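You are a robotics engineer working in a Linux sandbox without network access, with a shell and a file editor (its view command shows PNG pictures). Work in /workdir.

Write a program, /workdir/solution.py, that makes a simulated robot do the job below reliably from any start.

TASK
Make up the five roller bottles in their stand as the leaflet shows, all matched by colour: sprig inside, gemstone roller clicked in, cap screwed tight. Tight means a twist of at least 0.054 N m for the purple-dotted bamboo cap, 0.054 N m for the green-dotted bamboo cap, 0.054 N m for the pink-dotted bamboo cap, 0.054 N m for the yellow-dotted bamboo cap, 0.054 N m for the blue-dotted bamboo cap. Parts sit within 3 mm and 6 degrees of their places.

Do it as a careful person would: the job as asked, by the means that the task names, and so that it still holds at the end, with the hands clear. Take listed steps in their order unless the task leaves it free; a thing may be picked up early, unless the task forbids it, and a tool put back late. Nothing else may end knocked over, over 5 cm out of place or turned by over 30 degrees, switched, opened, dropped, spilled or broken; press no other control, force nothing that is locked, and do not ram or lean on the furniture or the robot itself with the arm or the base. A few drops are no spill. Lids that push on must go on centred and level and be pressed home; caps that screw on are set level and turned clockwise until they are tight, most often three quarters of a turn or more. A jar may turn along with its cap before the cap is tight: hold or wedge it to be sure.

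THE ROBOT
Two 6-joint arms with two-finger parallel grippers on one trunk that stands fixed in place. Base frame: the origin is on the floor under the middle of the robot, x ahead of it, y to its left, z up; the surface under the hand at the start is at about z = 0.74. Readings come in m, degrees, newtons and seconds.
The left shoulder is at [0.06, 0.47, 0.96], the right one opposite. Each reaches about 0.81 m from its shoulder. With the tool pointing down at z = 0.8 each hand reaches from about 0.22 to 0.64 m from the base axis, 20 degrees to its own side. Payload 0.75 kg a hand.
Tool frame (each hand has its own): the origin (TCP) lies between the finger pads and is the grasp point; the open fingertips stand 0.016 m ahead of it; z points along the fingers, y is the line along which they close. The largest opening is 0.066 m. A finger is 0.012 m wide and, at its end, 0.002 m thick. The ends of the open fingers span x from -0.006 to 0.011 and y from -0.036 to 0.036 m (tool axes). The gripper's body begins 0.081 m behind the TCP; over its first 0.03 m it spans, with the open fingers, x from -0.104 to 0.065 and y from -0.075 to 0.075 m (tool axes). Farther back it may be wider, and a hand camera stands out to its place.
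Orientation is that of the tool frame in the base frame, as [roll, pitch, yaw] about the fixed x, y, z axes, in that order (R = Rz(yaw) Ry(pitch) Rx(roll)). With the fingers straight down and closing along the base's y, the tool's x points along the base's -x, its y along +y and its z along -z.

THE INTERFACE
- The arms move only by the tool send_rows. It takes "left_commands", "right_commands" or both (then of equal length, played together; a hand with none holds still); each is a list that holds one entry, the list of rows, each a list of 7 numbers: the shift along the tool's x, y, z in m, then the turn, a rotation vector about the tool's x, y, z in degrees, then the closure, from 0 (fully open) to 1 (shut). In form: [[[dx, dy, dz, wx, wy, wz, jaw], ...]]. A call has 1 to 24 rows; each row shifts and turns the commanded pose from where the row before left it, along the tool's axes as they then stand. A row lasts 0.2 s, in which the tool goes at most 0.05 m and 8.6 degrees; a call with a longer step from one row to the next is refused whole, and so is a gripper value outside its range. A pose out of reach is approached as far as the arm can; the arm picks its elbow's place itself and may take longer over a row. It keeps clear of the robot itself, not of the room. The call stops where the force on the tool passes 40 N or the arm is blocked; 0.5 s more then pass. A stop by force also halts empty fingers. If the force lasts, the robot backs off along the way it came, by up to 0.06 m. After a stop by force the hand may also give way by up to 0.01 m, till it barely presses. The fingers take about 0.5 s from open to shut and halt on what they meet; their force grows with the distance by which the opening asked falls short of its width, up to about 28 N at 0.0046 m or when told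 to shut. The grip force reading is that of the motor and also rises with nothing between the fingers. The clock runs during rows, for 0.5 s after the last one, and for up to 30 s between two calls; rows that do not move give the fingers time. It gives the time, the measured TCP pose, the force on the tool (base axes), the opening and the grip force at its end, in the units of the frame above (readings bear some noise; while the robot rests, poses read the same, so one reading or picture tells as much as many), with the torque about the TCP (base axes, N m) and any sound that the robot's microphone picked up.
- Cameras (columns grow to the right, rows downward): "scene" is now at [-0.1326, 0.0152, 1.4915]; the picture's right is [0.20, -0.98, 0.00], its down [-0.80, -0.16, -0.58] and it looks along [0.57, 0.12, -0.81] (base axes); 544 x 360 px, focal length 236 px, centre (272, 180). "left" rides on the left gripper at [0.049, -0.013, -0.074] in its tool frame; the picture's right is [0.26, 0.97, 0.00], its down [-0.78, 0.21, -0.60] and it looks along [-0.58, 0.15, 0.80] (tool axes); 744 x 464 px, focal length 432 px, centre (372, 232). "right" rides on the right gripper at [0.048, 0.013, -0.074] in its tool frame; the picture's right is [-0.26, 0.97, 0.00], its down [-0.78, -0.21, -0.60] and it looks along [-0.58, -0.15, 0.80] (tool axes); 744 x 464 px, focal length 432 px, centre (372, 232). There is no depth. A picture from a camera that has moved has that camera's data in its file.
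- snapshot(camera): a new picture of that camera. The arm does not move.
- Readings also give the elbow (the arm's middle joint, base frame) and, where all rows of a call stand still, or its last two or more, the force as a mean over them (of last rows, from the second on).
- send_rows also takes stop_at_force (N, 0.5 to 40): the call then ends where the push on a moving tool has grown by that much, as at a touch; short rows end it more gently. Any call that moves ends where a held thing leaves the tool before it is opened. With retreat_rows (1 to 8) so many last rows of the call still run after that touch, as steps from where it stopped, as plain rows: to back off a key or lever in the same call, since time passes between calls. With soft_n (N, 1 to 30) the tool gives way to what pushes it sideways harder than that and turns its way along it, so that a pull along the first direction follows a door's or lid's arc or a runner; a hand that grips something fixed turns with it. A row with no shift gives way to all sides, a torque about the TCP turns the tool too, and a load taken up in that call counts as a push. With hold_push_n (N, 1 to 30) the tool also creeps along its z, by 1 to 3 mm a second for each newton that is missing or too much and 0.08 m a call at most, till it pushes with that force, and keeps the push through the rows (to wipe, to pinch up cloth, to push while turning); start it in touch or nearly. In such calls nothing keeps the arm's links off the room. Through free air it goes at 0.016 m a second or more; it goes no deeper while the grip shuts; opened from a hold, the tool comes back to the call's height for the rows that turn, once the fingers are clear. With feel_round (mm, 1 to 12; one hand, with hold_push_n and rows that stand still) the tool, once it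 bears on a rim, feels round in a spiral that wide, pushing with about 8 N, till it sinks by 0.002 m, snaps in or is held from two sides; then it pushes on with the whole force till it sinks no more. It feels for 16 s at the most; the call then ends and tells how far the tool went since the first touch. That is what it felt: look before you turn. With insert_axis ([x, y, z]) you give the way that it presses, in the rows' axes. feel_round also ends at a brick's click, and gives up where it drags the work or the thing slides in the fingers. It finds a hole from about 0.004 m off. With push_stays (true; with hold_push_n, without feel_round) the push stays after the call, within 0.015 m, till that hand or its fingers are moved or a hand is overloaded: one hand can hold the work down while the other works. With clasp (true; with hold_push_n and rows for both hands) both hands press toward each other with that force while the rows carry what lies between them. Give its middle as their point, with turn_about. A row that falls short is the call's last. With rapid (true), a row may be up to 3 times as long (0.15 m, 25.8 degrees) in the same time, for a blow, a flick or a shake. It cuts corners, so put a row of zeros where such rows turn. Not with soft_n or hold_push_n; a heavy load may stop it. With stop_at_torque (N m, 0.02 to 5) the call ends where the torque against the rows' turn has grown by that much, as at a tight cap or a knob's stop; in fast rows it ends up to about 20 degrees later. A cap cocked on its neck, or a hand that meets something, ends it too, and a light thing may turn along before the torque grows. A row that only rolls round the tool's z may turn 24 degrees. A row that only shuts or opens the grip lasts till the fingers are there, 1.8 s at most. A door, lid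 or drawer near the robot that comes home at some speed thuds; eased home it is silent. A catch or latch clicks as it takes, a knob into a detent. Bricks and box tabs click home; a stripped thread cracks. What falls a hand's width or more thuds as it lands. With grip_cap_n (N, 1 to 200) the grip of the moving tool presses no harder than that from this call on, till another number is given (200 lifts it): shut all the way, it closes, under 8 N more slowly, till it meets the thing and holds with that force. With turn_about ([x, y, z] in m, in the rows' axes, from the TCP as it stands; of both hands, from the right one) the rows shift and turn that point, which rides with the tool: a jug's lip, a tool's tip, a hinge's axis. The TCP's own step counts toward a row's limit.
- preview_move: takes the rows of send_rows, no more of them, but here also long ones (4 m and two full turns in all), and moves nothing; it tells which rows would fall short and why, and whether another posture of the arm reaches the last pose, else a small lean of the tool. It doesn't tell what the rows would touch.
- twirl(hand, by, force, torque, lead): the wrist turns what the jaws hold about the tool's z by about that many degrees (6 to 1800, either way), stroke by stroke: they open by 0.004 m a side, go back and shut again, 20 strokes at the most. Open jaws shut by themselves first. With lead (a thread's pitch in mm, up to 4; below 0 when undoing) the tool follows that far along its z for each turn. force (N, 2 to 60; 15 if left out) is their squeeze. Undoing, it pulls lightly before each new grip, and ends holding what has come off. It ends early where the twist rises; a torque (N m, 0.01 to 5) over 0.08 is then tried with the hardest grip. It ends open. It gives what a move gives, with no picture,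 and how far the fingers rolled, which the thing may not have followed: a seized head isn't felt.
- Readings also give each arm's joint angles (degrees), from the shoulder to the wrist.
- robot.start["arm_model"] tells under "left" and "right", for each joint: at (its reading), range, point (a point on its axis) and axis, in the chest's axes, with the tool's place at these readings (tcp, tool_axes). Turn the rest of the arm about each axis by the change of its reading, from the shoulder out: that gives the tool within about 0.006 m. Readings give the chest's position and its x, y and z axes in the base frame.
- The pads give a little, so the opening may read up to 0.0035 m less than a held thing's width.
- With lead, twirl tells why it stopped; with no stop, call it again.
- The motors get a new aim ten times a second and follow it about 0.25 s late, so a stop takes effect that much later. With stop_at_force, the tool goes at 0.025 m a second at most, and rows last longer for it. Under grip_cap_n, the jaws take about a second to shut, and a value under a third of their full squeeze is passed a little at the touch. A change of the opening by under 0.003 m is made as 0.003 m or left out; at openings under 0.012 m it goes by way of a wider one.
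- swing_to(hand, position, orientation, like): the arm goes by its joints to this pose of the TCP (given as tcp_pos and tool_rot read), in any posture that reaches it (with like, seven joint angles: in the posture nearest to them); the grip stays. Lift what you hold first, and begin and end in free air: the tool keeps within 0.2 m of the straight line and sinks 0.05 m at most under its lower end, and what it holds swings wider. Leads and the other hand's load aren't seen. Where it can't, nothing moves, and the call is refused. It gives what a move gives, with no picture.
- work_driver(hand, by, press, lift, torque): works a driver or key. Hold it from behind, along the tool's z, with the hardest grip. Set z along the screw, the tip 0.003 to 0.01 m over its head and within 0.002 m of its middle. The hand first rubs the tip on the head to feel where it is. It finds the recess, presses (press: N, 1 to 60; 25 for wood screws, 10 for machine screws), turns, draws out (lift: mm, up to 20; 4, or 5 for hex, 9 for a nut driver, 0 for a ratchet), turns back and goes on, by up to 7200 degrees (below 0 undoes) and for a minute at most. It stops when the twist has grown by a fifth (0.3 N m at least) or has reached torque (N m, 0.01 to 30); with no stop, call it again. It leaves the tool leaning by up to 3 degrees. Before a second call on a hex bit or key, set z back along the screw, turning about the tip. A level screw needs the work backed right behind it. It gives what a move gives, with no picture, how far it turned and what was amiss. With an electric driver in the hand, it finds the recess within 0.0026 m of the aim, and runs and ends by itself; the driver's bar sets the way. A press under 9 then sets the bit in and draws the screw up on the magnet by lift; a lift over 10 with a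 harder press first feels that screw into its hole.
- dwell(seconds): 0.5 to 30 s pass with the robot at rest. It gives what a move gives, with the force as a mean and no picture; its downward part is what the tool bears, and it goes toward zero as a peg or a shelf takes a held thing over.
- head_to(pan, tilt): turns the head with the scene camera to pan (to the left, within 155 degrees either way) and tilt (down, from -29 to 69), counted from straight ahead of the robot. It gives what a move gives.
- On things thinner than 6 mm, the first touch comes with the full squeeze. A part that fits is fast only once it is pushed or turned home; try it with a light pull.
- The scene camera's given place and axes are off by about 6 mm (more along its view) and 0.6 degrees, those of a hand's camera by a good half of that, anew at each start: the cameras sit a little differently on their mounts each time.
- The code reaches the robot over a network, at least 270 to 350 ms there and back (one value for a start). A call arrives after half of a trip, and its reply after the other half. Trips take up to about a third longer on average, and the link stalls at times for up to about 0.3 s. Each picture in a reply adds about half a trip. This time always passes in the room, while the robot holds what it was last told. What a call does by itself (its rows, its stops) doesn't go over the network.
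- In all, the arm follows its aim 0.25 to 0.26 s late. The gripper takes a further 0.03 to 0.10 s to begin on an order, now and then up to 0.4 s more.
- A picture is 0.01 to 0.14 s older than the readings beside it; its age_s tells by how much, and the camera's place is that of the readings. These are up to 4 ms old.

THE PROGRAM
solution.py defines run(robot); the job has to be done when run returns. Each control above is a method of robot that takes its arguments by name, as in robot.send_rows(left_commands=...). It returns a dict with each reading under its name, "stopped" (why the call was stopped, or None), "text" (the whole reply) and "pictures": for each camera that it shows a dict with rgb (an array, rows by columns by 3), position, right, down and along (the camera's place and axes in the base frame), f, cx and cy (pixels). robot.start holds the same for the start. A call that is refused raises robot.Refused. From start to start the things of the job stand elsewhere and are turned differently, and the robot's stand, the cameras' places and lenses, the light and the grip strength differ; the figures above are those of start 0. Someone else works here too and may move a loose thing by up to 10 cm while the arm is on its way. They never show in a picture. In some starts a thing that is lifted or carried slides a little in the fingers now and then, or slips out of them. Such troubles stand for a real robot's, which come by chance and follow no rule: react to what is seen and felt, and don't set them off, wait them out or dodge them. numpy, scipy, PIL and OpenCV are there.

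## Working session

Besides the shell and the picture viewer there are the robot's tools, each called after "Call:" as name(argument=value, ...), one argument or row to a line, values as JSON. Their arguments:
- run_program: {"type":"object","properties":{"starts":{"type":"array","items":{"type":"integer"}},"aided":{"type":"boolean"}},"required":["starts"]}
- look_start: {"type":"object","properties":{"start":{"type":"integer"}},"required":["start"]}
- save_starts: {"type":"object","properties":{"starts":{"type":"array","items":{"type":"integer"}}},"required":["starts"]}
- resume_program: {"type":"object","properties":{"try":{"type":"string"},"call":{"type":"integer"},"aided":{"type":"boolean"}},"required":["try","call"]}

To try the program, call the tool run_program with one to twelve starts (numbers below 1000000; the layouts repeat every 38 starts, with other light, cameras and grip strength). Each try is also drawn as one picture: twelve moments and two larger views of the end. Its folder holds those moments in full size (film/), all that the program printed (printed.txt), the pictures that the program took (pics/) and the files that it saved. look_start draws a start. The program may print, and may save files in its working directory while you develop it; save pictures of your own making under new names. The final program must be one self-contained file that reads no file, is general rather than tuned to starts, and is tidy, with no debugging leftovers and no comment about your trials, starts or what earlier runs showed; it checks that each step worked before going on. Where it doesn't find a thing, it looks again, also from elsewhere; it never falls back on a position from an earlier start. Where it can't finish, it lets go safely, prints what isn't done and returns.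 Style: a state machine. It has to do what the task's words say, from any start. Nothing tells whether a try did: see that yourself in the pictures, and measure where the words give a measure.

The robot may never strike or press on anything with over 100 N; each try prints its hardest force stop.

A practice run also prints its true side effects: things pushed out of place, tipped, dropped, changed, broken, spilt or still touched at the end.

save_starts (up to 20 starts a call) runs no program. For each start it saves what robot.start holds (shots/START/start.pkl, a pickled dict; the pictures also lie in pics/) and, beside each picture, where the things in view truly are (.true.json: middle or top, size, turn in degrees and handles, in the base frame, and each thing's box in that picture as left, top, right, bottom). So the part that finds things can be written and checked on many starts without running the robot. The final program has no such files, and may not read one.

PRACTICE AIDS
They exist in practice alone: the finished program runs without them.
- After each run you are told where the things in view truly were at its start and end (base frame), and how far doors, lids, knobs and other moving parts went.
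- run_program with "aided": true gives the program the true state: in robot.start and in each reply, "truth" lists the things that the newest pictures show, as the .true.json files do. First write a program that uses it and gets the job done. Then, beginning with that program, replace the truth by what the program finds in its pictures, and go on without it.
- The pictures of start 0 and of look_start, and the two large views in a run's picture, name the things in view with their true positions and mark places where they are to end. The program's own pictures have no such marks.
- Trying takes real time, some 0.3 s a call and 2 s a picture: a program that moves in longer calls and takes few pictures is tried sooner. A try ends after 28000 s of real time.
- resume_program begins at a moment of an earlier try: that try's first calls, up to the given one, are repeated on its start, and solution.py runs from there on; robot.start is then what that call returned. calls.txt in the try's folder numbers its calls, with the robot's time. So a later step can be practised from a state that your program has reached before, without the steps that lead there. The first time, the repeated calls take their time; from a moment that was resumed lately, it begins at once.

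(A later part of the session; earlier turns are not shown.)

```bash
cd /workdir && cat src/c_arm.py src/d_shape.py
```

```text
# ---------------------------------------------------------------- one arm: readings, friction, moves

OPENING, TOUCH = 0.066, 2.5


def jacobian(side, q):
    """Shift (m) and turn (rad) of the tool for a radian of each joint."""
    s = MIRROR[side]
    R1 = rot_z(s * q[0])
    R3 = R1 @ rot_y(q[1] + q[2])
    R4 = R3 @ rot_z(s * q[3])
    tool_z = (R4 @ rot_y(q[4]))[:, 2]
    elbow = R1 @ rot_y(q[1]) @ [0.0595, 0, 0.3]
    wrist = elbow + R3[:, 2] * FORE
    axes = np.array([s * UP, R1[:, 1], R1[:, 1], s * R3[:, 2], R4[:, 1], s * tool_z])
    levers = wrist + tool_z * HAND - np.array([0 * UP, 0 * UP, elbow, wrist, wrist, wrist])
    return np.vstack([np.cross(axes, levers).T, axes.T])


def gravity_load(q):
    """The arm's weight on each joint, in the direction of its reading (N m, roughly)."""
    upper, fore = np.sin(np.radians(q[1] + BEND)) * UPPER, np.sin(np.radians(q[1] + q[2])) * FORE
    hand = (rot_y(q[1] + q[2]) @ rot_z(q[3]) @ rot_y(q[4]))[0, 2] * 0.1
    return 9.81 * np.array([0, 2.0 * upper + 1.15 * fore + 0.6 * hand, 1.15 * fore + 0.6 * hand, 0, 0, 0])


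def rows_between(a, b, jaw, step=0.045, angle=8.0):
    w, shift = rotvec(a[:3, :3].T @ b[:3, :3]), b[:3, 3] - a[:3, 3]
    n = int(max(1, np.ceil(np.linalg.norm(shift) / step), np.ceil(np.linalg.norm(w) / angle)))
    return [[float(v) for v in (*(shift / n) @ (a[:3, :3] @ from_rotvec(w * i / n)), *(w / n), jaw)] for i in range(n)]


def blend(a, b, t):
    return pose(a[:3, :3] @ from_rotvec(rotvec(a[:3, :3].T @ b[:3, :3]) * t), a[:3, 3] + (b[:3, 3] - a[:3, 3]) * t)


def moved(T, shift):
    return pose(T[:3, :3], T[:3, 3] + shift)


class Trouble(Exception):
    """A step went otherwise than it should."""


class Arm:
    """Soft joints stick until their aim leads them by a dead band; `aim` is the running estimate of that aim."""

    DROOP_PER_LOAD = np.array([0, 0.16, 0.13, 0, 0, 0])
    PLAY, PLAY_PER_LOAD = np.array([0.165, 0.22, 0.19, 0.13, 0.2, 0.18]), np.array([0, 0.085, 0.065, 0, 0, 0])
    STIFFNESS = np.array([1.35, 4.6, 4.0, 0.55, 1.45, 0.17])  # N m a degree

    def __init__(self, rig, side):
        self.rig, self.side = rig, side
        self.read(rig.robot.start)
        self.mount = inverse(forward(side, self.q)) @ Picture(rig.robot.start["pictures"][side]).given
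        self.aim, self.jaw, self.cal = self.q.copy(), 0.0, None

    def settle_on(self, q, T, weight):
        """Joint angles near q that give the pose T."""
        now = forward(self.side, q)
        scale = np.r_[np.full(3, 1 / 5e-5), np.full(3, weight)]
        J = np.radians(jacobian(self.side, q)) * scale[:, None]
        r = np.r_[T[:3, 3] - now[:3, 3], np.radians(rotvec(T[:3, :3] @ now[:3, :3].T))] * scale
        return q + np.linalg.solve(J.T @ J + np.eye(6) / 0.04 ** 2, J.T @ r)

    def read(self, reply):
        s = self.side
        T = pose(Rotation.from_euler("xyz", reply[s + "_tool_rot"], degrees=True).as_matrix(), reply[s + "_tcp_pos"])
        self.q = self.settle_on(np.delete(reply[s + "_joint angles"], 2), T, 1500.0)
        self.width, self.squeeze = reply[s + "_width"], reply[s + "_gripper_force"]
        self.force = np.array(reply.get(s + "_mean force", reply[s + "_ft_force"]), float)
        self.torque = np.array(reply[s + "_ft_torque"], float)

    @property
    def T(self):
        return self.cal.tool(self.q)

    def joints(self, T, near=None):
        near = self.q if near is None else near
        options = [q for q in self.cal.joints(T) if (q > LOW).all() and (q < HIGH).all()]
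        if not options:
            raise Trouble("out of reach")
        return min(options, key=lambda q: abs(q - near).max())

    def lead(self, q, way):
        """How far the aim lies from joints that slide in these directions (0: the middle of the dead band)."""
        load = gravity_load(q)
        return way * (self.PLAY + self.PLAY_PER_LOAD * abs(load)) - self.DROOP_PER_LOAD * load

    def reckon(self, before, lead):
        """After a move that met nothing: joints that slid have the planned lead, the others lie within their band."""
        if self.force[2] < TOUCH:
            slid = (self.q - before) ** 2 / ((self.q - before) ** 2 + 0.12 ** 2)
            gap = slid * lead + (1 - slid) * (self.aim - self.q)
            self.aim = self.q + np.clip(gap, self.lead(self.q, -1), self.lead(self.q, 1))

    def play(self, rows, rest=0, **options):
        rows = rows + [[0.0] * 6 + [self.jaw]] * rest
        for i in range(0, len(rows), 24):
            reply = self.rig.call("send_rows", **{self.side + "_commands": [rows[i:i + 24]]}, **options)
            if reply["stopped"]:
                self.aim = self.q + self.lead(self.q, 0)
                if "torque" not in reply["stopped"]:
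                    raise Trouble(reply["stopped"])
                break
        return reply

    def send(self, aims, step=0.045, **options):
        rows = []
        for aim in aims:
            aim = np.clip(aim, LOW + 0.5, HIGH - 0.5)
            aim[2] = max(aim[2], BEND + 4)
            rows += rows_between(forward(self.side, self.aim), forward(self.side, aim), self.jaw, step)
            self.aim = aim
        return self.play(rows, **options)

    def shift(self, shifts, **options):
        """Shifts the aim by these steps (base axes) without turning it; turning rows are played less exactly."""
        T, rows = forward(self.side, self.aim), []
        for shift in shifts:
            rows += rows_between(T, moved(T, shift), self.jaw)
            T = moved(T, shift)
        self.aim = min(joints_for(self.side, T) or [self.aim], key=lambda q: abs(q - self.aim).max())
        return self.play(rows, **options)

    def open(self, width=OPENING):
        self.jaw = float(np.clip(1 - width / OPENING, 0, 1))
        self.play([], rest=2)

    def shut(self, force):
        self.jaw = 1.0
        self.play([], rest=3, grip_cap_n=force)

    def swing(self, q):
        """Goes by the joints to these angles; False if the robot finds no way there."""
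        aim = np.clip(q + self.lead(q, np.sign(q - self.q)), LOW + 0.5, HIGH - 0.5)
        T = forward(self.side, aim)
        angles = Rotation.from_matrix(T[:3, :3]).as_euler("xyz", degrees=True)
        try:
            reply = self.rig.call("swing_to", hand=self.side, position=T[:3, 3].tolist(), orientation=angles.tolist(), like=np.insert(aim, 2, 0).tolist())
        except self.rig.robot.Refused:
            return False
        self.aim = aim
        if reply["stopped"]:
            self.aim = self.q + self.lead(self.q, 0)
            raise Trouble(reply["stopped"])
        return True

    def pushing(self, q, point, push):
        """How far the aim has to lead the joints for a point of the tool to push with that force."""
        lever = forward(self.side, q)[:3, :3] @ point
        return jacobian(self.side, q).T @ np.r_[push, np.cross(lever, push)] / self.STIFFNESS

    def press(self, q, point, push):
        return self.send([q + self.lead(q, 0) + self.pushing(q, point, push)], rest=2)

    def relax(self):
        self.send([self.q + self.lead(self.q, 0)], rest=2)

    def bear(self, point, force, **options):
        """Shifts the aim so that a point of the tool that rests on something presses straight down that much harder."""
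        J = jacobian(self.side, self.q)
        J = J[:3] + np.cross(J[3:].T, forward(self.side, self.q)[:3, :3] @ point).T
        return self.shift([np.radians(J / self.STIFFNESS) @ J.T @ (-force * UP)], **options)

    def trace(self, path, point=np.zeros(3), push=np.zeros(3), **options):
        """Leads the joints through these angles, friction allowed for, pushing all along if a force is given."""
        before, aims = self.q, []
        lead = self.lead(self.q, 0) if push.any() else self.aim - self.q
        for a, b in zip(path, path[1:]):
            lead = np.where(abs(b - a) > 0.02, self.lead(b, np.sign(b - a)), lead)
            aims.append(b + lead + self.pushing(b, point, push))
        reply = self.send(aims, **options)
        if not push.any():
            self.reckon(before, lead)
        return reply

    def follow(self, poses, **options):
        path = [self.q]
        for T in poses:
            path.append(self.joints(T, path[-1]))
        return self.trace(path, **options)

    def line(self, T, step=0.02, **options):
        start = self.T
        n = int(max(1, np.ceil(np.linalg.norm(T[:3, 3] - start[:3, 3]) / step), np.ceil(np.linalg.norm(rotvec(start[:3, :3].T @ T[:3, :3])) / 6)))
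        return self.follow([blend(start, T, (i + 1) / n) for i in range(n)], **options)

    def glide(self, by, step=0.004, slack=0.0, **options):
        """Moves the tool straight by that much without turning its aim; the height may miss by `slack`."""
        before, q, aim = self.q, self.q, self.aim
        by = self.cal.to_base[:3, :3] @ by
        start, shifts, n = forward(self.side, q)[:3, 3], [], int(np.ceil(np.linalg.norm(by) / step + 1e-6))
        for i in range(n):
            J = np.radians(jacobian(self.side, q))
            per_shift = np.linalg.solve(J.T @ J + 1e-9 * np.eye(6), J.T)[:, :3]
            low, high = np.minimum(self.lead(q, -1), aim - q), np.maximum(self.lead(q, 1), aim - q)
            want, shift = start + by * (i + 1) / n - forward(self.side, q)[:3, 3], np.zeros(3)
            for _ in range(80):
                gap = aim + per_shift @ shift - q
                slide = gap - np.clip(gap, low, high)
                miss = want - J[:3] @ slide
                miss[2] -= np.clip(miss[2], -slack, slack)
                shift += 0.5 * miss
            q, aim = q + slide, aim + per_shift @ shift
            shifts.append(shift)
        reply = self.shift(shifts, **options)
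        self.reckon(before, aim - q)
        return reply

    def place(self, point, goal, across=0.0004, height=0.001, tries=8):
        """Nudges the tool in free air until a point of it (tool axes) is that near the goal."""
        for _ in range(tries):
            miss = goal - apply(self.T, point)
            if np.hypot(*miss[:2]) < across and abs(miss[2]) < height:
                return True
            self.glide(miss, slack=0.6 * height)
        return False

    def look(self):
        picture = Picture(self.rig.call("snapshot", camera=self.side)["pictures"][self.side])
        picture.side, picture.width = self.side, self.width
        picture.q = self.settle_on(self.q, picture.given @ inverse(self.mount), 8000.0)
        self.cal.learn(picture, picture.q)
        return self.placed(picture)

    def placed(self, picture):
        """The picture with its camera where the calibration now has it."""
        picture.tool = self.cal.tool(picture.q)
        picture.T = picture.tool @ self.cal.mount
        picture.hidden = hidden_by_fingers(picture)
        picture.balance(self.cal.gains)
        return picture


# ---------------------------------------------------------------- the hand's shape

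def along_edges(corners, spacing):
    """Points along the lines between successive corners."""
    corners = np.asarray(corners, float)
    return np.vstack([np.linspace(a, b, int(np.linalg.norm(b - a) / spacing) + 2)[:-1] for a, b in zip(corners, corners[1:])] + [corners[-1:]])


def box_skin(low, high, spacing):
    axes = [np.linspace(a, b, int((b - a) / spacing) + 2) for a, b in zip(low, high)]
    points = np.stack(np.meshgrid(*axes), -1).reshape(-1, 3)
    return points[((points == low) | (points == high)).any(1)]


FINGER = np.vstack([along_edges(edge, 5.0) for edge in (
    [(-22, 4, -72), (-31, 3, -42), (-1, 0, 16), (9, 0, 16), (17, 2, -25), (27, 3, -38), (27, 4, -52)],
    [(-25, 28, -72), (-31, 28, -42), (-27, 26, -32), (-1, 2, 16), (9, 2, 16), (17, 23, -25), (27, 28, -38), (27, 28, -52), (20, 28, -72)],
    [(4, 2, 16), (-4, 26, -32)])]) / 1000
BODY = np.vstack([box_skin(low, high, 16.0) for low, high in (
    ((-36, -77, -98), (22, 77, -72)), ((22, -77, -100), (33, 77, -95)), ((38, -24, -94), (65, 24, -70)),
    ((-34, -32, -215), (32, 32, -98)), ((-104, -40, -155), (-34, 40, -92)))]) / 1000


def hand_points(width):
    """Points on the hand, tool axes; the fingers' come first."""
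    finger = FINGER + [0, width / 2, 0]
    return np.vstack([finger, finger * [1, -1, 1], BODY])


SKIN = np.r_[np.zeros(2 * len(FINGER)), np.full(len(BODY), 0.005)]
```

```bash
cd /workdir && cat src/e_see.py
```

```text
# ---------------------------------------------------------------- the parts and how they look

COLOURS = {"purple": (0.22, 0.55), "green": (-0.5, -0.58), "pink": (0.55, 0.27), "yellow": (0.13, -1.15), "blue": (-0.42, 0.55)}
STAND_TOP, HOLE_FLOOR, HOLE_X, DOT_X = 0.028, 0.006, 0.005, -0.02
STAND_BOX = (np.array([-0.032, -0.122, 0.0]), np.array([0.032, 0.122, STAND_TOP]))
SLOT_Y = {colour: 0.092 - 0.046 * i for i, colour in enumerate(COLOURS)}
STRIP_HOLES = [(-0.075, 0.136 + 0.036 * i) for i in range(5)]
CIRCLE = np.stack([np.cos(np.arange(20) * np.pi / 10), np.sin(np.arange(20) * np.pi / 10)], 1) * 1.008


class Kind:
    """A body of revolution as convex pieces: (look, rings), a ring being (height above the foot, radius) in mm."""

    def __init__(self, name, length, radius, looks, pieces, mark, rest_tilt=0.0):
        self.name, self.length, self.radius, self.looks, self.rest_tilt = name, length / 1000, radius / 1000, looks, rest_tilt
        self.mark = (mark - length / 2) / 1000
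        clouds = [np.vstack([np.c_[CIRCLE * r, np.full(len(CIRCLE), h - length / 2)] for h, r in rings]) / 1000 for _, rings in pieces]
        ends = np.cumsum([0] + [len(cloud) for cloud in clouds])
        self.points = np.vstack(clouds)
        self.pieces = [(looks.index(look), cloud[:, 2].mean(), slice(a, b)) for (look, _), cloud, a, b in zip(pieces, clouds, ends, ends[1:])]


BOTTLE = Kind("bottle", 88, 11.5, ("oil", "colour"), [("oil", [(3, 9), (50, 9)]), ("colour", [(56, 11.6), (69, 11.6)])], 62.5)
SPRIG = Kind("sprig", 62, 3.2, ("stem", "colour"), [("stem", [(0, 0.8), (22, 0.8)]), ("colour", [(22, 2.2), (27, 3.1), (52, 3.0), (60, 1.7)])], 42)
ROLLER = Kind("roller", 22, 7.2, ("white", "colour"), [
    ("white", [(0, 4.5), (1, 5), (8, 5)]), ("white", [(8, 7.5), (10, 7.5)]), ("white", [(10, 6.8), (16.5, 6.8), (18.5, 5.2)]),
    ("colour", [(18.5, 4.7), (20, 3.9), (21.3, 2.5), (22, 0.5)])], 11, rest_tilt=4.0)
CAP = Kind("cap", 30, 11.5, ("bamboo", "colour", "hollow"), [
    ("hollow", [(-0.01, 8.2)]), ("bamboo", [(0, 11.5), (29, 11.5), (30, 10.5)]), ("colour", [(30.01, 8)])], 15)
DOT = Kind("dot", 0, 7.25, ("dot colour",), [("dot colour", [(0, 7.25)])], 0)


class Thing:
    """A part: its middle and its axis from the foot (the end that goes in first) to the top."""

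    def __init__(self, kind, colour, centre, axis):
        self.kind, self.colour, self.centre, self.axis = kind, colour, np.asarray(centre, float), unit(axis)

    def __str__(self):
        return f"{self.colour or 'a'} {self.kind.name}"

    def at(self, height):
        return self.centre + self.axis * (height - self.kind.length / 2)

    @property
    def foot(self):
        return self.at(0.0)

    @property
    def lies(self):
        return abs(self.axis[2]) < 0.7

    def carried(self, T):
        return Thing(self.kind, self.colour, apply(T, self.centre), T[:3, :3] @ self.axis)

    def points(self):
        x, y, z = self.axis if self.axis[2] >= 0 else -self.axis
        k = 1 / (1 + z)
        return self.kind.points @ np.array([[1 - k * x * x, -k * x * y, -x], [-k * x * y, 1 - k * y * y, -y], self.axis]) + self.centre


def ground(points):
    """The height of the table, the board or its strips under these points."""
    points = np.asarray(points)
    z = np.full(points.shape[:-1], TABLE)
    for low, high in (BOARD, SPRIG_STRIP, ROLLER_STRIP):
        z = np.where(((points[..., :2] > low[:2]) & (points[..., :2] < high[:2])).all(-1), high[2], z)
    return z


def level(heading):
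    return np.array([np.cos(np.radians(heading)), np.sin(np.radians(heading)), 0.0])


def bearing(v):
    return np.degrees(np.arctan2(v[1], v[0]))


def lying(kind, colour, place, heading, floor):
    axis = level(heading) - UP * np.tan(np.radians(kind.rest_tilt))
    return Thing(kind, colour, [place[0], place[1], floor + kind.radius], axis)


def standing(kind, colour, place, floor, way=1.0):
    return Thing(kind, colour, [place[0], place[1], floor + kind.length / 2], UP * way)


def tints(rgb):
    """Log ratios red/green and blue/green, which hardly change with the light, and the log brightness."""
    logs = np.log(np.asarray(rgb, np.float32) + 6)
    return logs[..., 0] - logs[..., 1], logs[..., 2] - logs[..., 1], logs[..., 1]


def likeness(look, red, blue, light):
    """How much pixels look like a material; about 1 more on it than beside it."""
    if look == "colour":
        return np.max([likeness(colour, red, blue, light) for colour in COLOURS], 0)
    if look.startswith("dot "):
        return 0.7 * likeness(look[4:], red, blue, light) + 0.9 * (light + blue * (COLOURS[look[4:]][1] > 0))
    if look in COLOURS:
        r, b = COLOURS[look]
        size = (r * r + b * b) ** 0.5
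        along, across = (red * r + blue * b) / size ** 2, abs(red * b - blue * r) / size
        least = 0.45 if look == "yellow" else 0.3
        return np.clip((along - least) / (0.8 - least), 0, 1) * np.clip(2.2 - across / 0.12, 0, 1) * np.clip((light - 2.9) / 0.4, 0, 1)
    if look == "bamboo":
        return 0.7 * np.clip((-blue - 0.15 - 0.8 * abs(red - 0.15)) / 0.25, 0, 1.2) + 0.7 * (light + red)
    if look == "white":
        return 1.2 * (light + np.minimum(0, np.minimum(red, blue))) - 2.0 * np.minimum(abs(red - blue), 0.3)
    if look == "hollow":
        return -0.6 * light - likeness("colour", red, blue, light)
    if look == "oil":
        return 1.6 * np.clip(-blue - 0.7 * red, 0.0, 0.5)
    return np.clip(-blue - red, 0, 0.6) - 0.5 * light


def hidden_by_fingers(picture):
    mask = np.zeros(picture.rgb.shape[:2], np.uint8)
    for side in (1, -1):
        for piece in FINGER[FINGER[:, 2] >= -0.0255], FINGER[FINGER[:, 2] <= -0.0245]:
            uv = picture.project(apply(picture.tool, (piece + [0, picture.width / 2, 0]) * [1, side, 1]))
            cv2.fillConvexPoly(mask, cv2.convexHull(np.clip(uv, -5000, 5000).astype(np.int32)), 1)
    return cv2.dilate(mask, np.ones((9, 9), np.uint8))


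def blurred(image, sigma):
    return cv2.GaussianBlur(image, (0, 0), sigma).reshape(image.shape)


class Patch:
    """The part of a picture round a thing, resampled to a fixed scale and filtered so that outlines stand out."""

    def __init__(self, picture, thing, reach, pixel, edge):
        self.picture, self.eye = picture, picture.T[:3, 3]
        zoom = max(0.03, (thing.centre - self.eye) @ picture.T[:3, 2]) / picture.f / pixel
        uv = picture.project(thing.points()) * zoom
        limit = np.array(picture.rgb.shape[1::-1]) * zoom
        corner = np.clip(uv.min(0) - reach / pixel, 0, limit - 8)
        size = tuple(int(v) for v in np.clip(uv.max(0) + reach / pixel, corner + 8, limit) - corner)
        warp = np.c_[np.eye(2) * zoom, -corner]
        self.zoom, self.corner, self.edge = zoom, corner, edge / pixel
        rgb = picture.rgb if zoom > 0.7 else blurred(picture.rgb, 0.4 / zoom)
        self.rgb = cv2.warpAffine(rgb, warp, size, borderMode=cv2.BORDER_REPLICATE)
        self.valid = (cv2.warpAffine(picture.hidden, warp, size, borderValue=1) == 0).astype(np.float32)[..., None]
        self.spread = [blurred(self.valid, self.edge * k) + 1e-4 for k in (0.25, 1.0)]
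        seen = tints(self.rgb)
        looks = [look.replace("colour", thing.colour or "colour") for look in thing.kind.looks]
        layers, self.inks = [likeness(look, *seen).astype(np.float32) for look in looks], [tuple(row) for row in np.eye(4)]
        if thing.kind is BOTTLE:
            glare = cv2.morphologyEx(layers[0], cv2.MORPH_CLOSE, np.ones((int(0.009 / pixel),) * 2, np.uint8))
            layers[0] = np.where(self.rgb.min(-1) > 190, glare, layers[0])
            self.inks[1] = (float(thing.colour in ("green", "yellow")), 1, 0, 0)
        self.evidence = self.outlines(np.stack(layers, -1))

    def outlines(self, image):
        image = image * self.valid
        return self.valid * (blurred(image, self.edge * 0.25) / self.spread[0] - blurred(image, self.edge) / self.spread[1])

    def draw(self, thing, points):
        canvas = np.zeros_like(self.evidence)
        uv = (np.clip(self.picture.project(points) * self.zoom - self.corner, -2000, 2000) * 16).astype(np.int32)
        eye_height = (self.eye - thing.centre) @ thing.axis
        for look, _, span in sorted(thing.kind.pieces, key=lambda piece: -abs(piece[1] - eye_height)):
            cv2.fillConvexPoly(canvas, cv2.convexHull(uv[span]), self.inks[look], cv2.LINE_8, 4)
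        if thing.kind is BOTTLE:
            rings = [cv2.convexHull(ring) for ring in np.split(uv[-2 * len(CIRCLE):], 2)]
            if abs(eye_height - BOTTLE.mark) > 0.0065:
                cv2.fillConvexPoly(canvas, rings[int(eye_height > BOTTLE.mark)], (0, 0.15, 0, 0), cv2.LINE_8, 4)
            area, through = cv2.intersectConvexConvex(*(ring.astype(np.float32) for ring in rings))
            if area > 0:
                cv2.fillConvexPoly(canvas, through.astype(np.int32), (0, 0, 0, 0), cv2.LINE_8, 4)
        return canvas

    def score(self, thing, points):
        return float(np.vdot(self.draw(thing, points), self.evidence))

    def agreement(self, thing):
        """Sums over the thing's outline: model times picture, model squared, picture squared."""
        model = self.outlines(self.draw(thing, thing.points()))
        near = blurred(abs(model), self.edge * 0.7) > 0.03
        return np.array([np.vdot(model, self.evidence), np.vdot(model, model), np.vdot(self.evidence * near, self.evidence)])


class Sight:
    """A thing as several pictures show it."""

    def __init__(self, pictures, thing, fine=True, reach=0.016):
        scale = (0.006, 0.0004, 0.0014) if fine else (reach, 0.001, 0.0035)
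        self.patches = [Patch(picture, thing, *scale) for picture in pictures]
        self.step = scale[2] * 0.7

    def score(self, thing):
        points = thing.points()
        return sum(patch.score(thing, points) for patch in self.patches)

    def match(self, thing):
        """0 to 1: how well the outlines agree, less where they are faint."""
        both, model, seen = sum(patch.agreement(thing) for patch in self.patches) + 1e-6
        return float(both / np.sqrt(model * seen) * np.clip(both / model / 0.35, 0, 1))

    def fit(self, thing, shifts, turns=()):
        """The pose that fits best, shifted along and turned about the given axes."""
        shifts, turns = np.reshape(shifts, (-1, 3)), np.reshape(turns, (-1, 3)) / (0.4 * max(thing.kind.length, 0.01))

        def posed(x):
            axis = cv2.Rodrigues(x[len(shifts):] @ turns)[0] @ thing.axis if len(turns) else thing.axis
            return Thing(thing.kind, thing.colour, thing.centre + x[:len(shifts)] @ shifts, axis)

        n = len(shifts) + len(turns)
        x = np.zeros(n)
        for step in (self.step, -0.5 * self.step):
            options = {"initial_simplex": x + np.vstack([np.zeros(n), np.eye(n)]) * step, "xatol": 0.08 * self.step, "fatol": np.inf, "maxfev": 30 * n}
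            x = minimize(lambda v: -self.score(posed(v)), x, method="Nelder-Mead", options=options).x
        return posed(x)

    def settle(self, thing):
        """The best pose of a thing that rests level at its present height."""
        return self.fit(thing, np.eye(3)[:2], [UP] if thing.lies else [])


def views_of(thing, pictures, most=5):
    """The nearest pictures that show the thing clear of the fingers."""
    points = np.vstack([thing.at(thing.kind.length / 2 + thing.kind.mark) + np.vstack([np.eye(3), -np.eye(3)]) * 0.006])
    good = []
    for picture in pictures:
        uv = picture.project(points)
        if picture.within(uv, 4).all() and not picture.hidden[uv[:, 1].astype(int), uv[:, 0].astype(int)].any():
            good.append(picture)
    def cost(picture):
        ray = picture.T[:3, 3] - points.mean(0)
        end_on = thing.kind in (BOTTLE, SPRIG) and abs(unit(ray) @ thing.axis) > 0.93
        return np.linalg.norm(ray) + 0.2 * end_on

    return sorted(good, key=cost)[:most]


def from_above(pictures, window, height, front=0.0, pixel=0.0025):
    """The pictures laid on a surface and seen from above, each grid point moved by `front` toward the camera."""
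    x, y = np.meshgrid(*(np.arange(a, b, pixel) for a, b in zip(*window)), indexing="ij")
    grid = np.stack([x, y, 0 * x], -1)
    grid[..., 2] = height(grid)
    layers = []
    for picture in pictures:
        toward = (picture.T[:3, 3] - grid) * [1, 1, 0]
        uv = picture.project(grid + toward * (front / (np.linalg.norm(toward, axis=-1, keepdims=True) + 1e-6)))
        valid = picture.within(uv, 2) & (sample(picture.hidden, uv) == 0)
        if valid.any():
            layers.append((tints(sample(blurred(picture.rgb, 1.0), uv)), valid.astype(np.float32)))
    return grid, layers


def spots(view, look, radius, most):
    """Places where a blob of that look and size stands out all round in all the pictures, the clearest first."""
    grid, layers = view
    size = radius / (grid[1, 0, 0] - grid[0, 0, 0])
    ring = [np.round(level(heading)[:2] * size * 1.9).astype(int) for heading in range(0, 360, 45)]
    total, count = np.zeros(grid.shape[:2], np.float32), 0.5
    for seen, valid in layers:
        weight = blurred(valid, size * 0.45)
        image = blurred(likeness(look, *seen).astype(np.float32) * valid, size * 0.45) / (weight + 1e-3)
        rise = np.sort([(image - np.roll(image, step, (0, 1))) * np.roll(weight, step, (0, 1)) for step in ring], 0)[:4].mean(0)
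        weight = valid * blurred(valid, size) ** 4
        total, count = total + weight * np.sqrt(np.clip(rise, 0, 0.5)), count + weight
    total = blurred(total / count, size * 0.3)
    peaks = (total == cv2.dilate(total, np.ones((5, 5), np.uint8))) & (total > 0.1)
    return grid[peaks][np.argsort(-total[peaks])[:most]]


def best_pose(kind, colour, spot, upright, pictures):
    """The resting pose that fits best round a spot, and how well it matches."""
    guesses = rest_guesses(kind, colour, spot, upright)
    pictures = views_of(guesses[0], pictures, 4)
    if not pictures:
        return guesses[0], 0.0
    sight = Sight(pictures, guesses[0], fine=False, reach=0.02 + kind.length * (kind.mark > 0 and not upright))
    thing = max((sight.settle(guess) for guess in sorted(guesses, key=sight.score)[-1 if upright else -3:]), key=sight.score)
    if not upright and sight.match(thing) > 0.12:
        guesses = sorted(rest_guesses(kind, colour, thing.at(kind.length / 2 + kind.mark), upright), key=sight.score)[-3:]
        thing = max([thing] + [sight.settle(guess) for guess in guesses], key=sight.score)
    if sight.match(thing) < 0.2:
        return thing, 0.0
    return refined(thing, pictures)


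def refined(thing, pictures):
    sight, options = Sight(pictures, thing), [thing]
    if thing.kind in (ROLLER, CAP):
        options.append(Thing(thing.kind, thing.colour, thing.centre, thing.axis * ([-1, -1, 1] if thing.lies else -1)))
    thing = max((sight.settle(option) for option in options), key=sight.score)
    if thing.lies or thing.kind is CAP:
        thing = true_rest(thing, pictures)
    return thing, Sight(pictures, thing, fine=False).match(thing)


def rest_guesses(kind, colour, spot, upright):
    """The ways in which a thing whose mark shows at that spot may rest."""
    near = [spot + np.array([i, j, 0]) * 0.35 * kind.radius for i in range(-3, 4) for j in range(-3, 4) if i * i + j * j < 11]
    near.sort(key=lambda place: np.linalg.norm(place - spot))
    if upright:
        return [standing(kind, colour, place, 0.0 if kind is SPRIG else ground(place)) for place in near]
    marks = [spot] + [spot + level(heading) * 0.7 * kind.radius for heading in range(0, 360, 72)]
    poses = [(mark - level(heading) * kind.mark, heading) for i, mark in enumerate(marks) for heading in range(i * 7, 360, 20 if i == 0 else 30)]
    guesses = [lying(kind, colour, place, heading, float(ground(place))) for place, heading in poses]
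    return guesses + [standing(kind, colour, place, float(ground(place)), way) for place in near[:9] for way in (1, -1) if kind is CAP]


def true_rest(thing, pictures):
    """A thing on an edge or against another rests higher or aslant: frees its pose where that fits clearly better."""
    pictures = views_of(thing, pictures)
    rays = np.array([unit(picture.T[:3, 3] - thing.centre) for picture in pictures])
    if len(rays) < 2 or (rays @ rays.T).min() > 0.96:
        return thing
    across = unit(np.cross(thing.axis, UP if thing.lies else level(0)))
    turns = [across, np.cross(across, thing.axis)]
    free = Sight(pictures, thing, fine=False).fit(thing, np.eye(3), turns)
    sight = Sight(pictures, free)
    free = sight.fit(free, np.eye(3), turns)
    differs = abs(free.centre[2] - thing.centre[2]) > 0.0015 or abs(np.arcsin(free.axis[2]) - np.arcsin(thing.axis[2])) > 0.12
    return free if differs and sight.score(free) > 1.1 * sight.score(thing) else thing


def search(kind, colour, pictures, window, most, leaflet=None):
    """Things of a kind that the pictures show in a window (low and high corner), each with its match, the best first."""
    found = []
    for upright in (True, False) if kind in (BOTTLE, SPRIG) else (False,):
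        height = kind.length / 2 + kind.mark if upright else kind.radius
        view = from_above(pictures, window, lambda grid: height + (0.0 if upright and kind is SPRIG else ground(grid)), kind.radius * upright)
        places = spots(view, colour if kind in (BOTTLE, SPRIG) else kind.looks[0], max(kind.radius, 0.005), 60)
        for spot in [spot for spot in places if leaflet is None or leaflet_gap(spot[None], leaflet)[0] > -0.002][:most]:
            if not any(np.linalg.norm(thing.centre - spot) < kind.radius for thing, match in found if match > 0.6):
                found.append(best_pose(kind, colour, spot, upright, pictures))
    kept = []
    for thing, match in sorted(found, key=lambda pair: -pair[1]):
        sunk = kind is not SPRIG and thing.centre[2] < ground(thing.centre) + 0.3 * kind.radius
        if not sunk and all(np.linalg.norm(thing.centre - other.centre) > 1.6 * kind.radius for other, _ in kept):
            kept.append((thing, match))
    return kept


def in_strip(colour, pictures):
    """The sprig of a colour in that hole of the strip in which it shows best, and its match."""
    options = []
    for hole in STRIP_HOLES:
        sprig = standing(SPRIG, colour, hole, 0.0)
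        views = views_of(sprig, pictures)
        options.append((sprig, Sight(views, sprig, fine=False).match(sprig) if views else 0.0))
    return max(options, key=lambda pair: pair[1])


def find_all(kind, colours, pictures, window, leaflet):
    """The likeliest loose things of a kind, one for each of the colours, with their matches."""
    if kind in (ROLLER, CAP):
        return search(kind, None, pictures, window, 16, leaflet)[:len(colours) + 1] if colours else []
    found = []
    for colour in colours:
        options = [in_strip(colour, pictures)] if kind is SPRIG else []
        if not options or options[0][1] < 0.2:
            options += search(kind, colour, pictures, window, 4, leaflet)[:1]
        found += sorted(options, key=lambda pair: -pair[1])[:1]
    return found


def still_there(thing, pictures):
    """A resting thing's pose, looked for right where it is expected, and how well it matches."""
    pictures = views_of(thing, pictures)
    if not pictures:
        return thing, 0.0
    thing = Sight(pictures, thing, fine=False).settle(thing)
    thing = Sight(pictures, thing).settle(thing)
    return thing, Sight(pictures, thing, fine=False).match(thing)


def in_hand(held, picture):
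    """The pose (tool axes) in which the picture shows a held part, and how well it matches."""
    thing, y = held.carried(picture.tool), picture.tool[:3, 1]
    across = unit(np.cross(y, thing.at(thing.kind.length / 2 + thing.kind.mark) - picture.T[:3, 3]))
    shifts = [y, across] + [np.cross(across, y)] * (thing.kind is BOTTLE)
    for fine in (False, True):
        thing = Sight([picture], thing, fine).fit(thing, shifts)
    return thing.carried(inverse(picture.tool)), Sight([picture], thing, fine=False).match(thing)


def colour_of(thing, pictures):
    """The colour of a roller's ball or a cap's dot; None where too little of it shows."""
    votes = np.zeros(len(COLOURS))
    for patch in Sight(views_of(thing, pictures), thing).patches:
        inside = cv2.erode(patch.draw(thing, thing.points())[..., 1], np.ones((3, 3))) * patch.valid[..., 0] > 0.5
        seen = tints(patch.rgb[inside])
        votes += [likeness(colour, *seen).sum() for colour in COLOURS]
    second, first = np.sort(votes)[-2:]
    return list(COLOURS)[votes.argmax()] if first > 40 and first > 4 * second else None


def stand_dot(stand, colour):
    return Thing(DOT, colour, apply(stand, [DOT_X, SLOT_Y[colour], STAND_TOP]), UP)


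def fit_stand(stand, pictures, fine=True):
    """The stand's pose from those of its dots that show near their expected places, and how many did."""
    expected, seen = [], []
    for colour in COLOURS:
        dot = stand_dot(stand, colour)
        views = views_of(dot, pictures, 4)
        if views:
            found = dot if fine else Sight(views, dot, fine=False).settle(dot)
            sight = Sight(views, found)
            found = sight.settle(found)
            if sight.match(found) > 0.42:
                expected.append(dot.centre)
                seen.append(found.centre)
    if not seen:
        return stand, 0
    a, b = np.array(expected) - np.mean(expected, 0), np.array(seen) - np.mean(seen, 0)
    R = rot_z(np.degrees(np.cross(a, b)[:, 2].sum() / ((a * a).sum() + 2e-4)))
    return pose(R, np.mean(seen, 0) - R @ np.mean(expected, 0)) @ stand, len(seen)


def find_stand(pictures, window):
    """The stand's pose from its row of dots; None if it doesn't show."""
    view = from_above(pictures, window, lambda grid: STAND_TOP)
    dots = [(colour, spot) for colour in COLOURS for spot in spots(view, "dot " + colour, 0.006, 6)]
    best = (2, None)
    for (one, a), (other, b) in itertools.combinations(dots, 2):
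        span = SLOT_Y[one] - SLOT_Y[other]
        if span and abs(np.linalg.norm(a - b) - span) < 0.006:
            R = rot_z(bearing(a - b) - 90)
            stand = pose(R, a - R @ [DOT_X, SLOT_Y[one], STAND_TOP])
            count = sum(np.linalg.norm(stand_dot(stand, colour).centre - spot) < 0.005 for colour, spot in dots)
            best = max(best, (count, stand), key=lambda pair: pair[0])
    if best[1] is None:
        return None
    stand, count = fit_stand(best[1], pictures, fine=False)
    return stand if count >= 2 else None


def find_leaflet(pictures):
    """The leaflet's lower front edge: a pose at its middle (x into the leaflet) and half its width; None if there is none."""
    grid, layers = from_above(pictures, ((0.145, -0.38), (0.3, 0.38)), lambda grid: TABLE)
    pale = sum(valid * (abs(red - blue) < 0.22) for (red, blue, _), valid in layers) / (sum(valid for _, valid in layers) + 1e-3)
    mask = cv2.morphologyEx((pale > 0.6).astype(np.uint8), cv2.MORPH_OPEN, np.ones((5, 15), np.uint8))
    columns = np.nonzero(mask.any(0))[0]
    if len(columns) < 60:
        return None
    edge = grid[mask.argmax(0)[columns], columns]
    pairs = [np.polyfit(edge[[i, i + 40], 1], edge[[i, i + 40], 0], 1) for i in range(0, len(edge) - 40, 3)]
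    on_line = max((abs(np.polyval(line, edge[:, 1]) - edge[:, 0]) < 0.004 for line in pairs), key=np.sum)
    line, ends = np.polyfit(edge[on_line, 1], edge[on_line, 0], 1), edge[on_line][[0, -1], 1]
    half = max(np.ptp(ends) / 2, 0.42 - np.ptp(ends) / 2)
    return pose(rot_z(-np.degrees(np.arctan(line[0]))), [np.polyval(line, ends.mean()) - 0.003, ends.mean(), TABLE]), half


def leaflet_gap(points, leaflet):
    """How far points lie outside the space that the leaning leaflet takes up."""
    p = apply(inverse(leaflet[0]), points)
    return np.max([0.34 * p[:, 2] - 0.94 * p[:, 0], abs(p[:, 1]) - leaflet[1], p[:, 2] - 0.27], 0)
```

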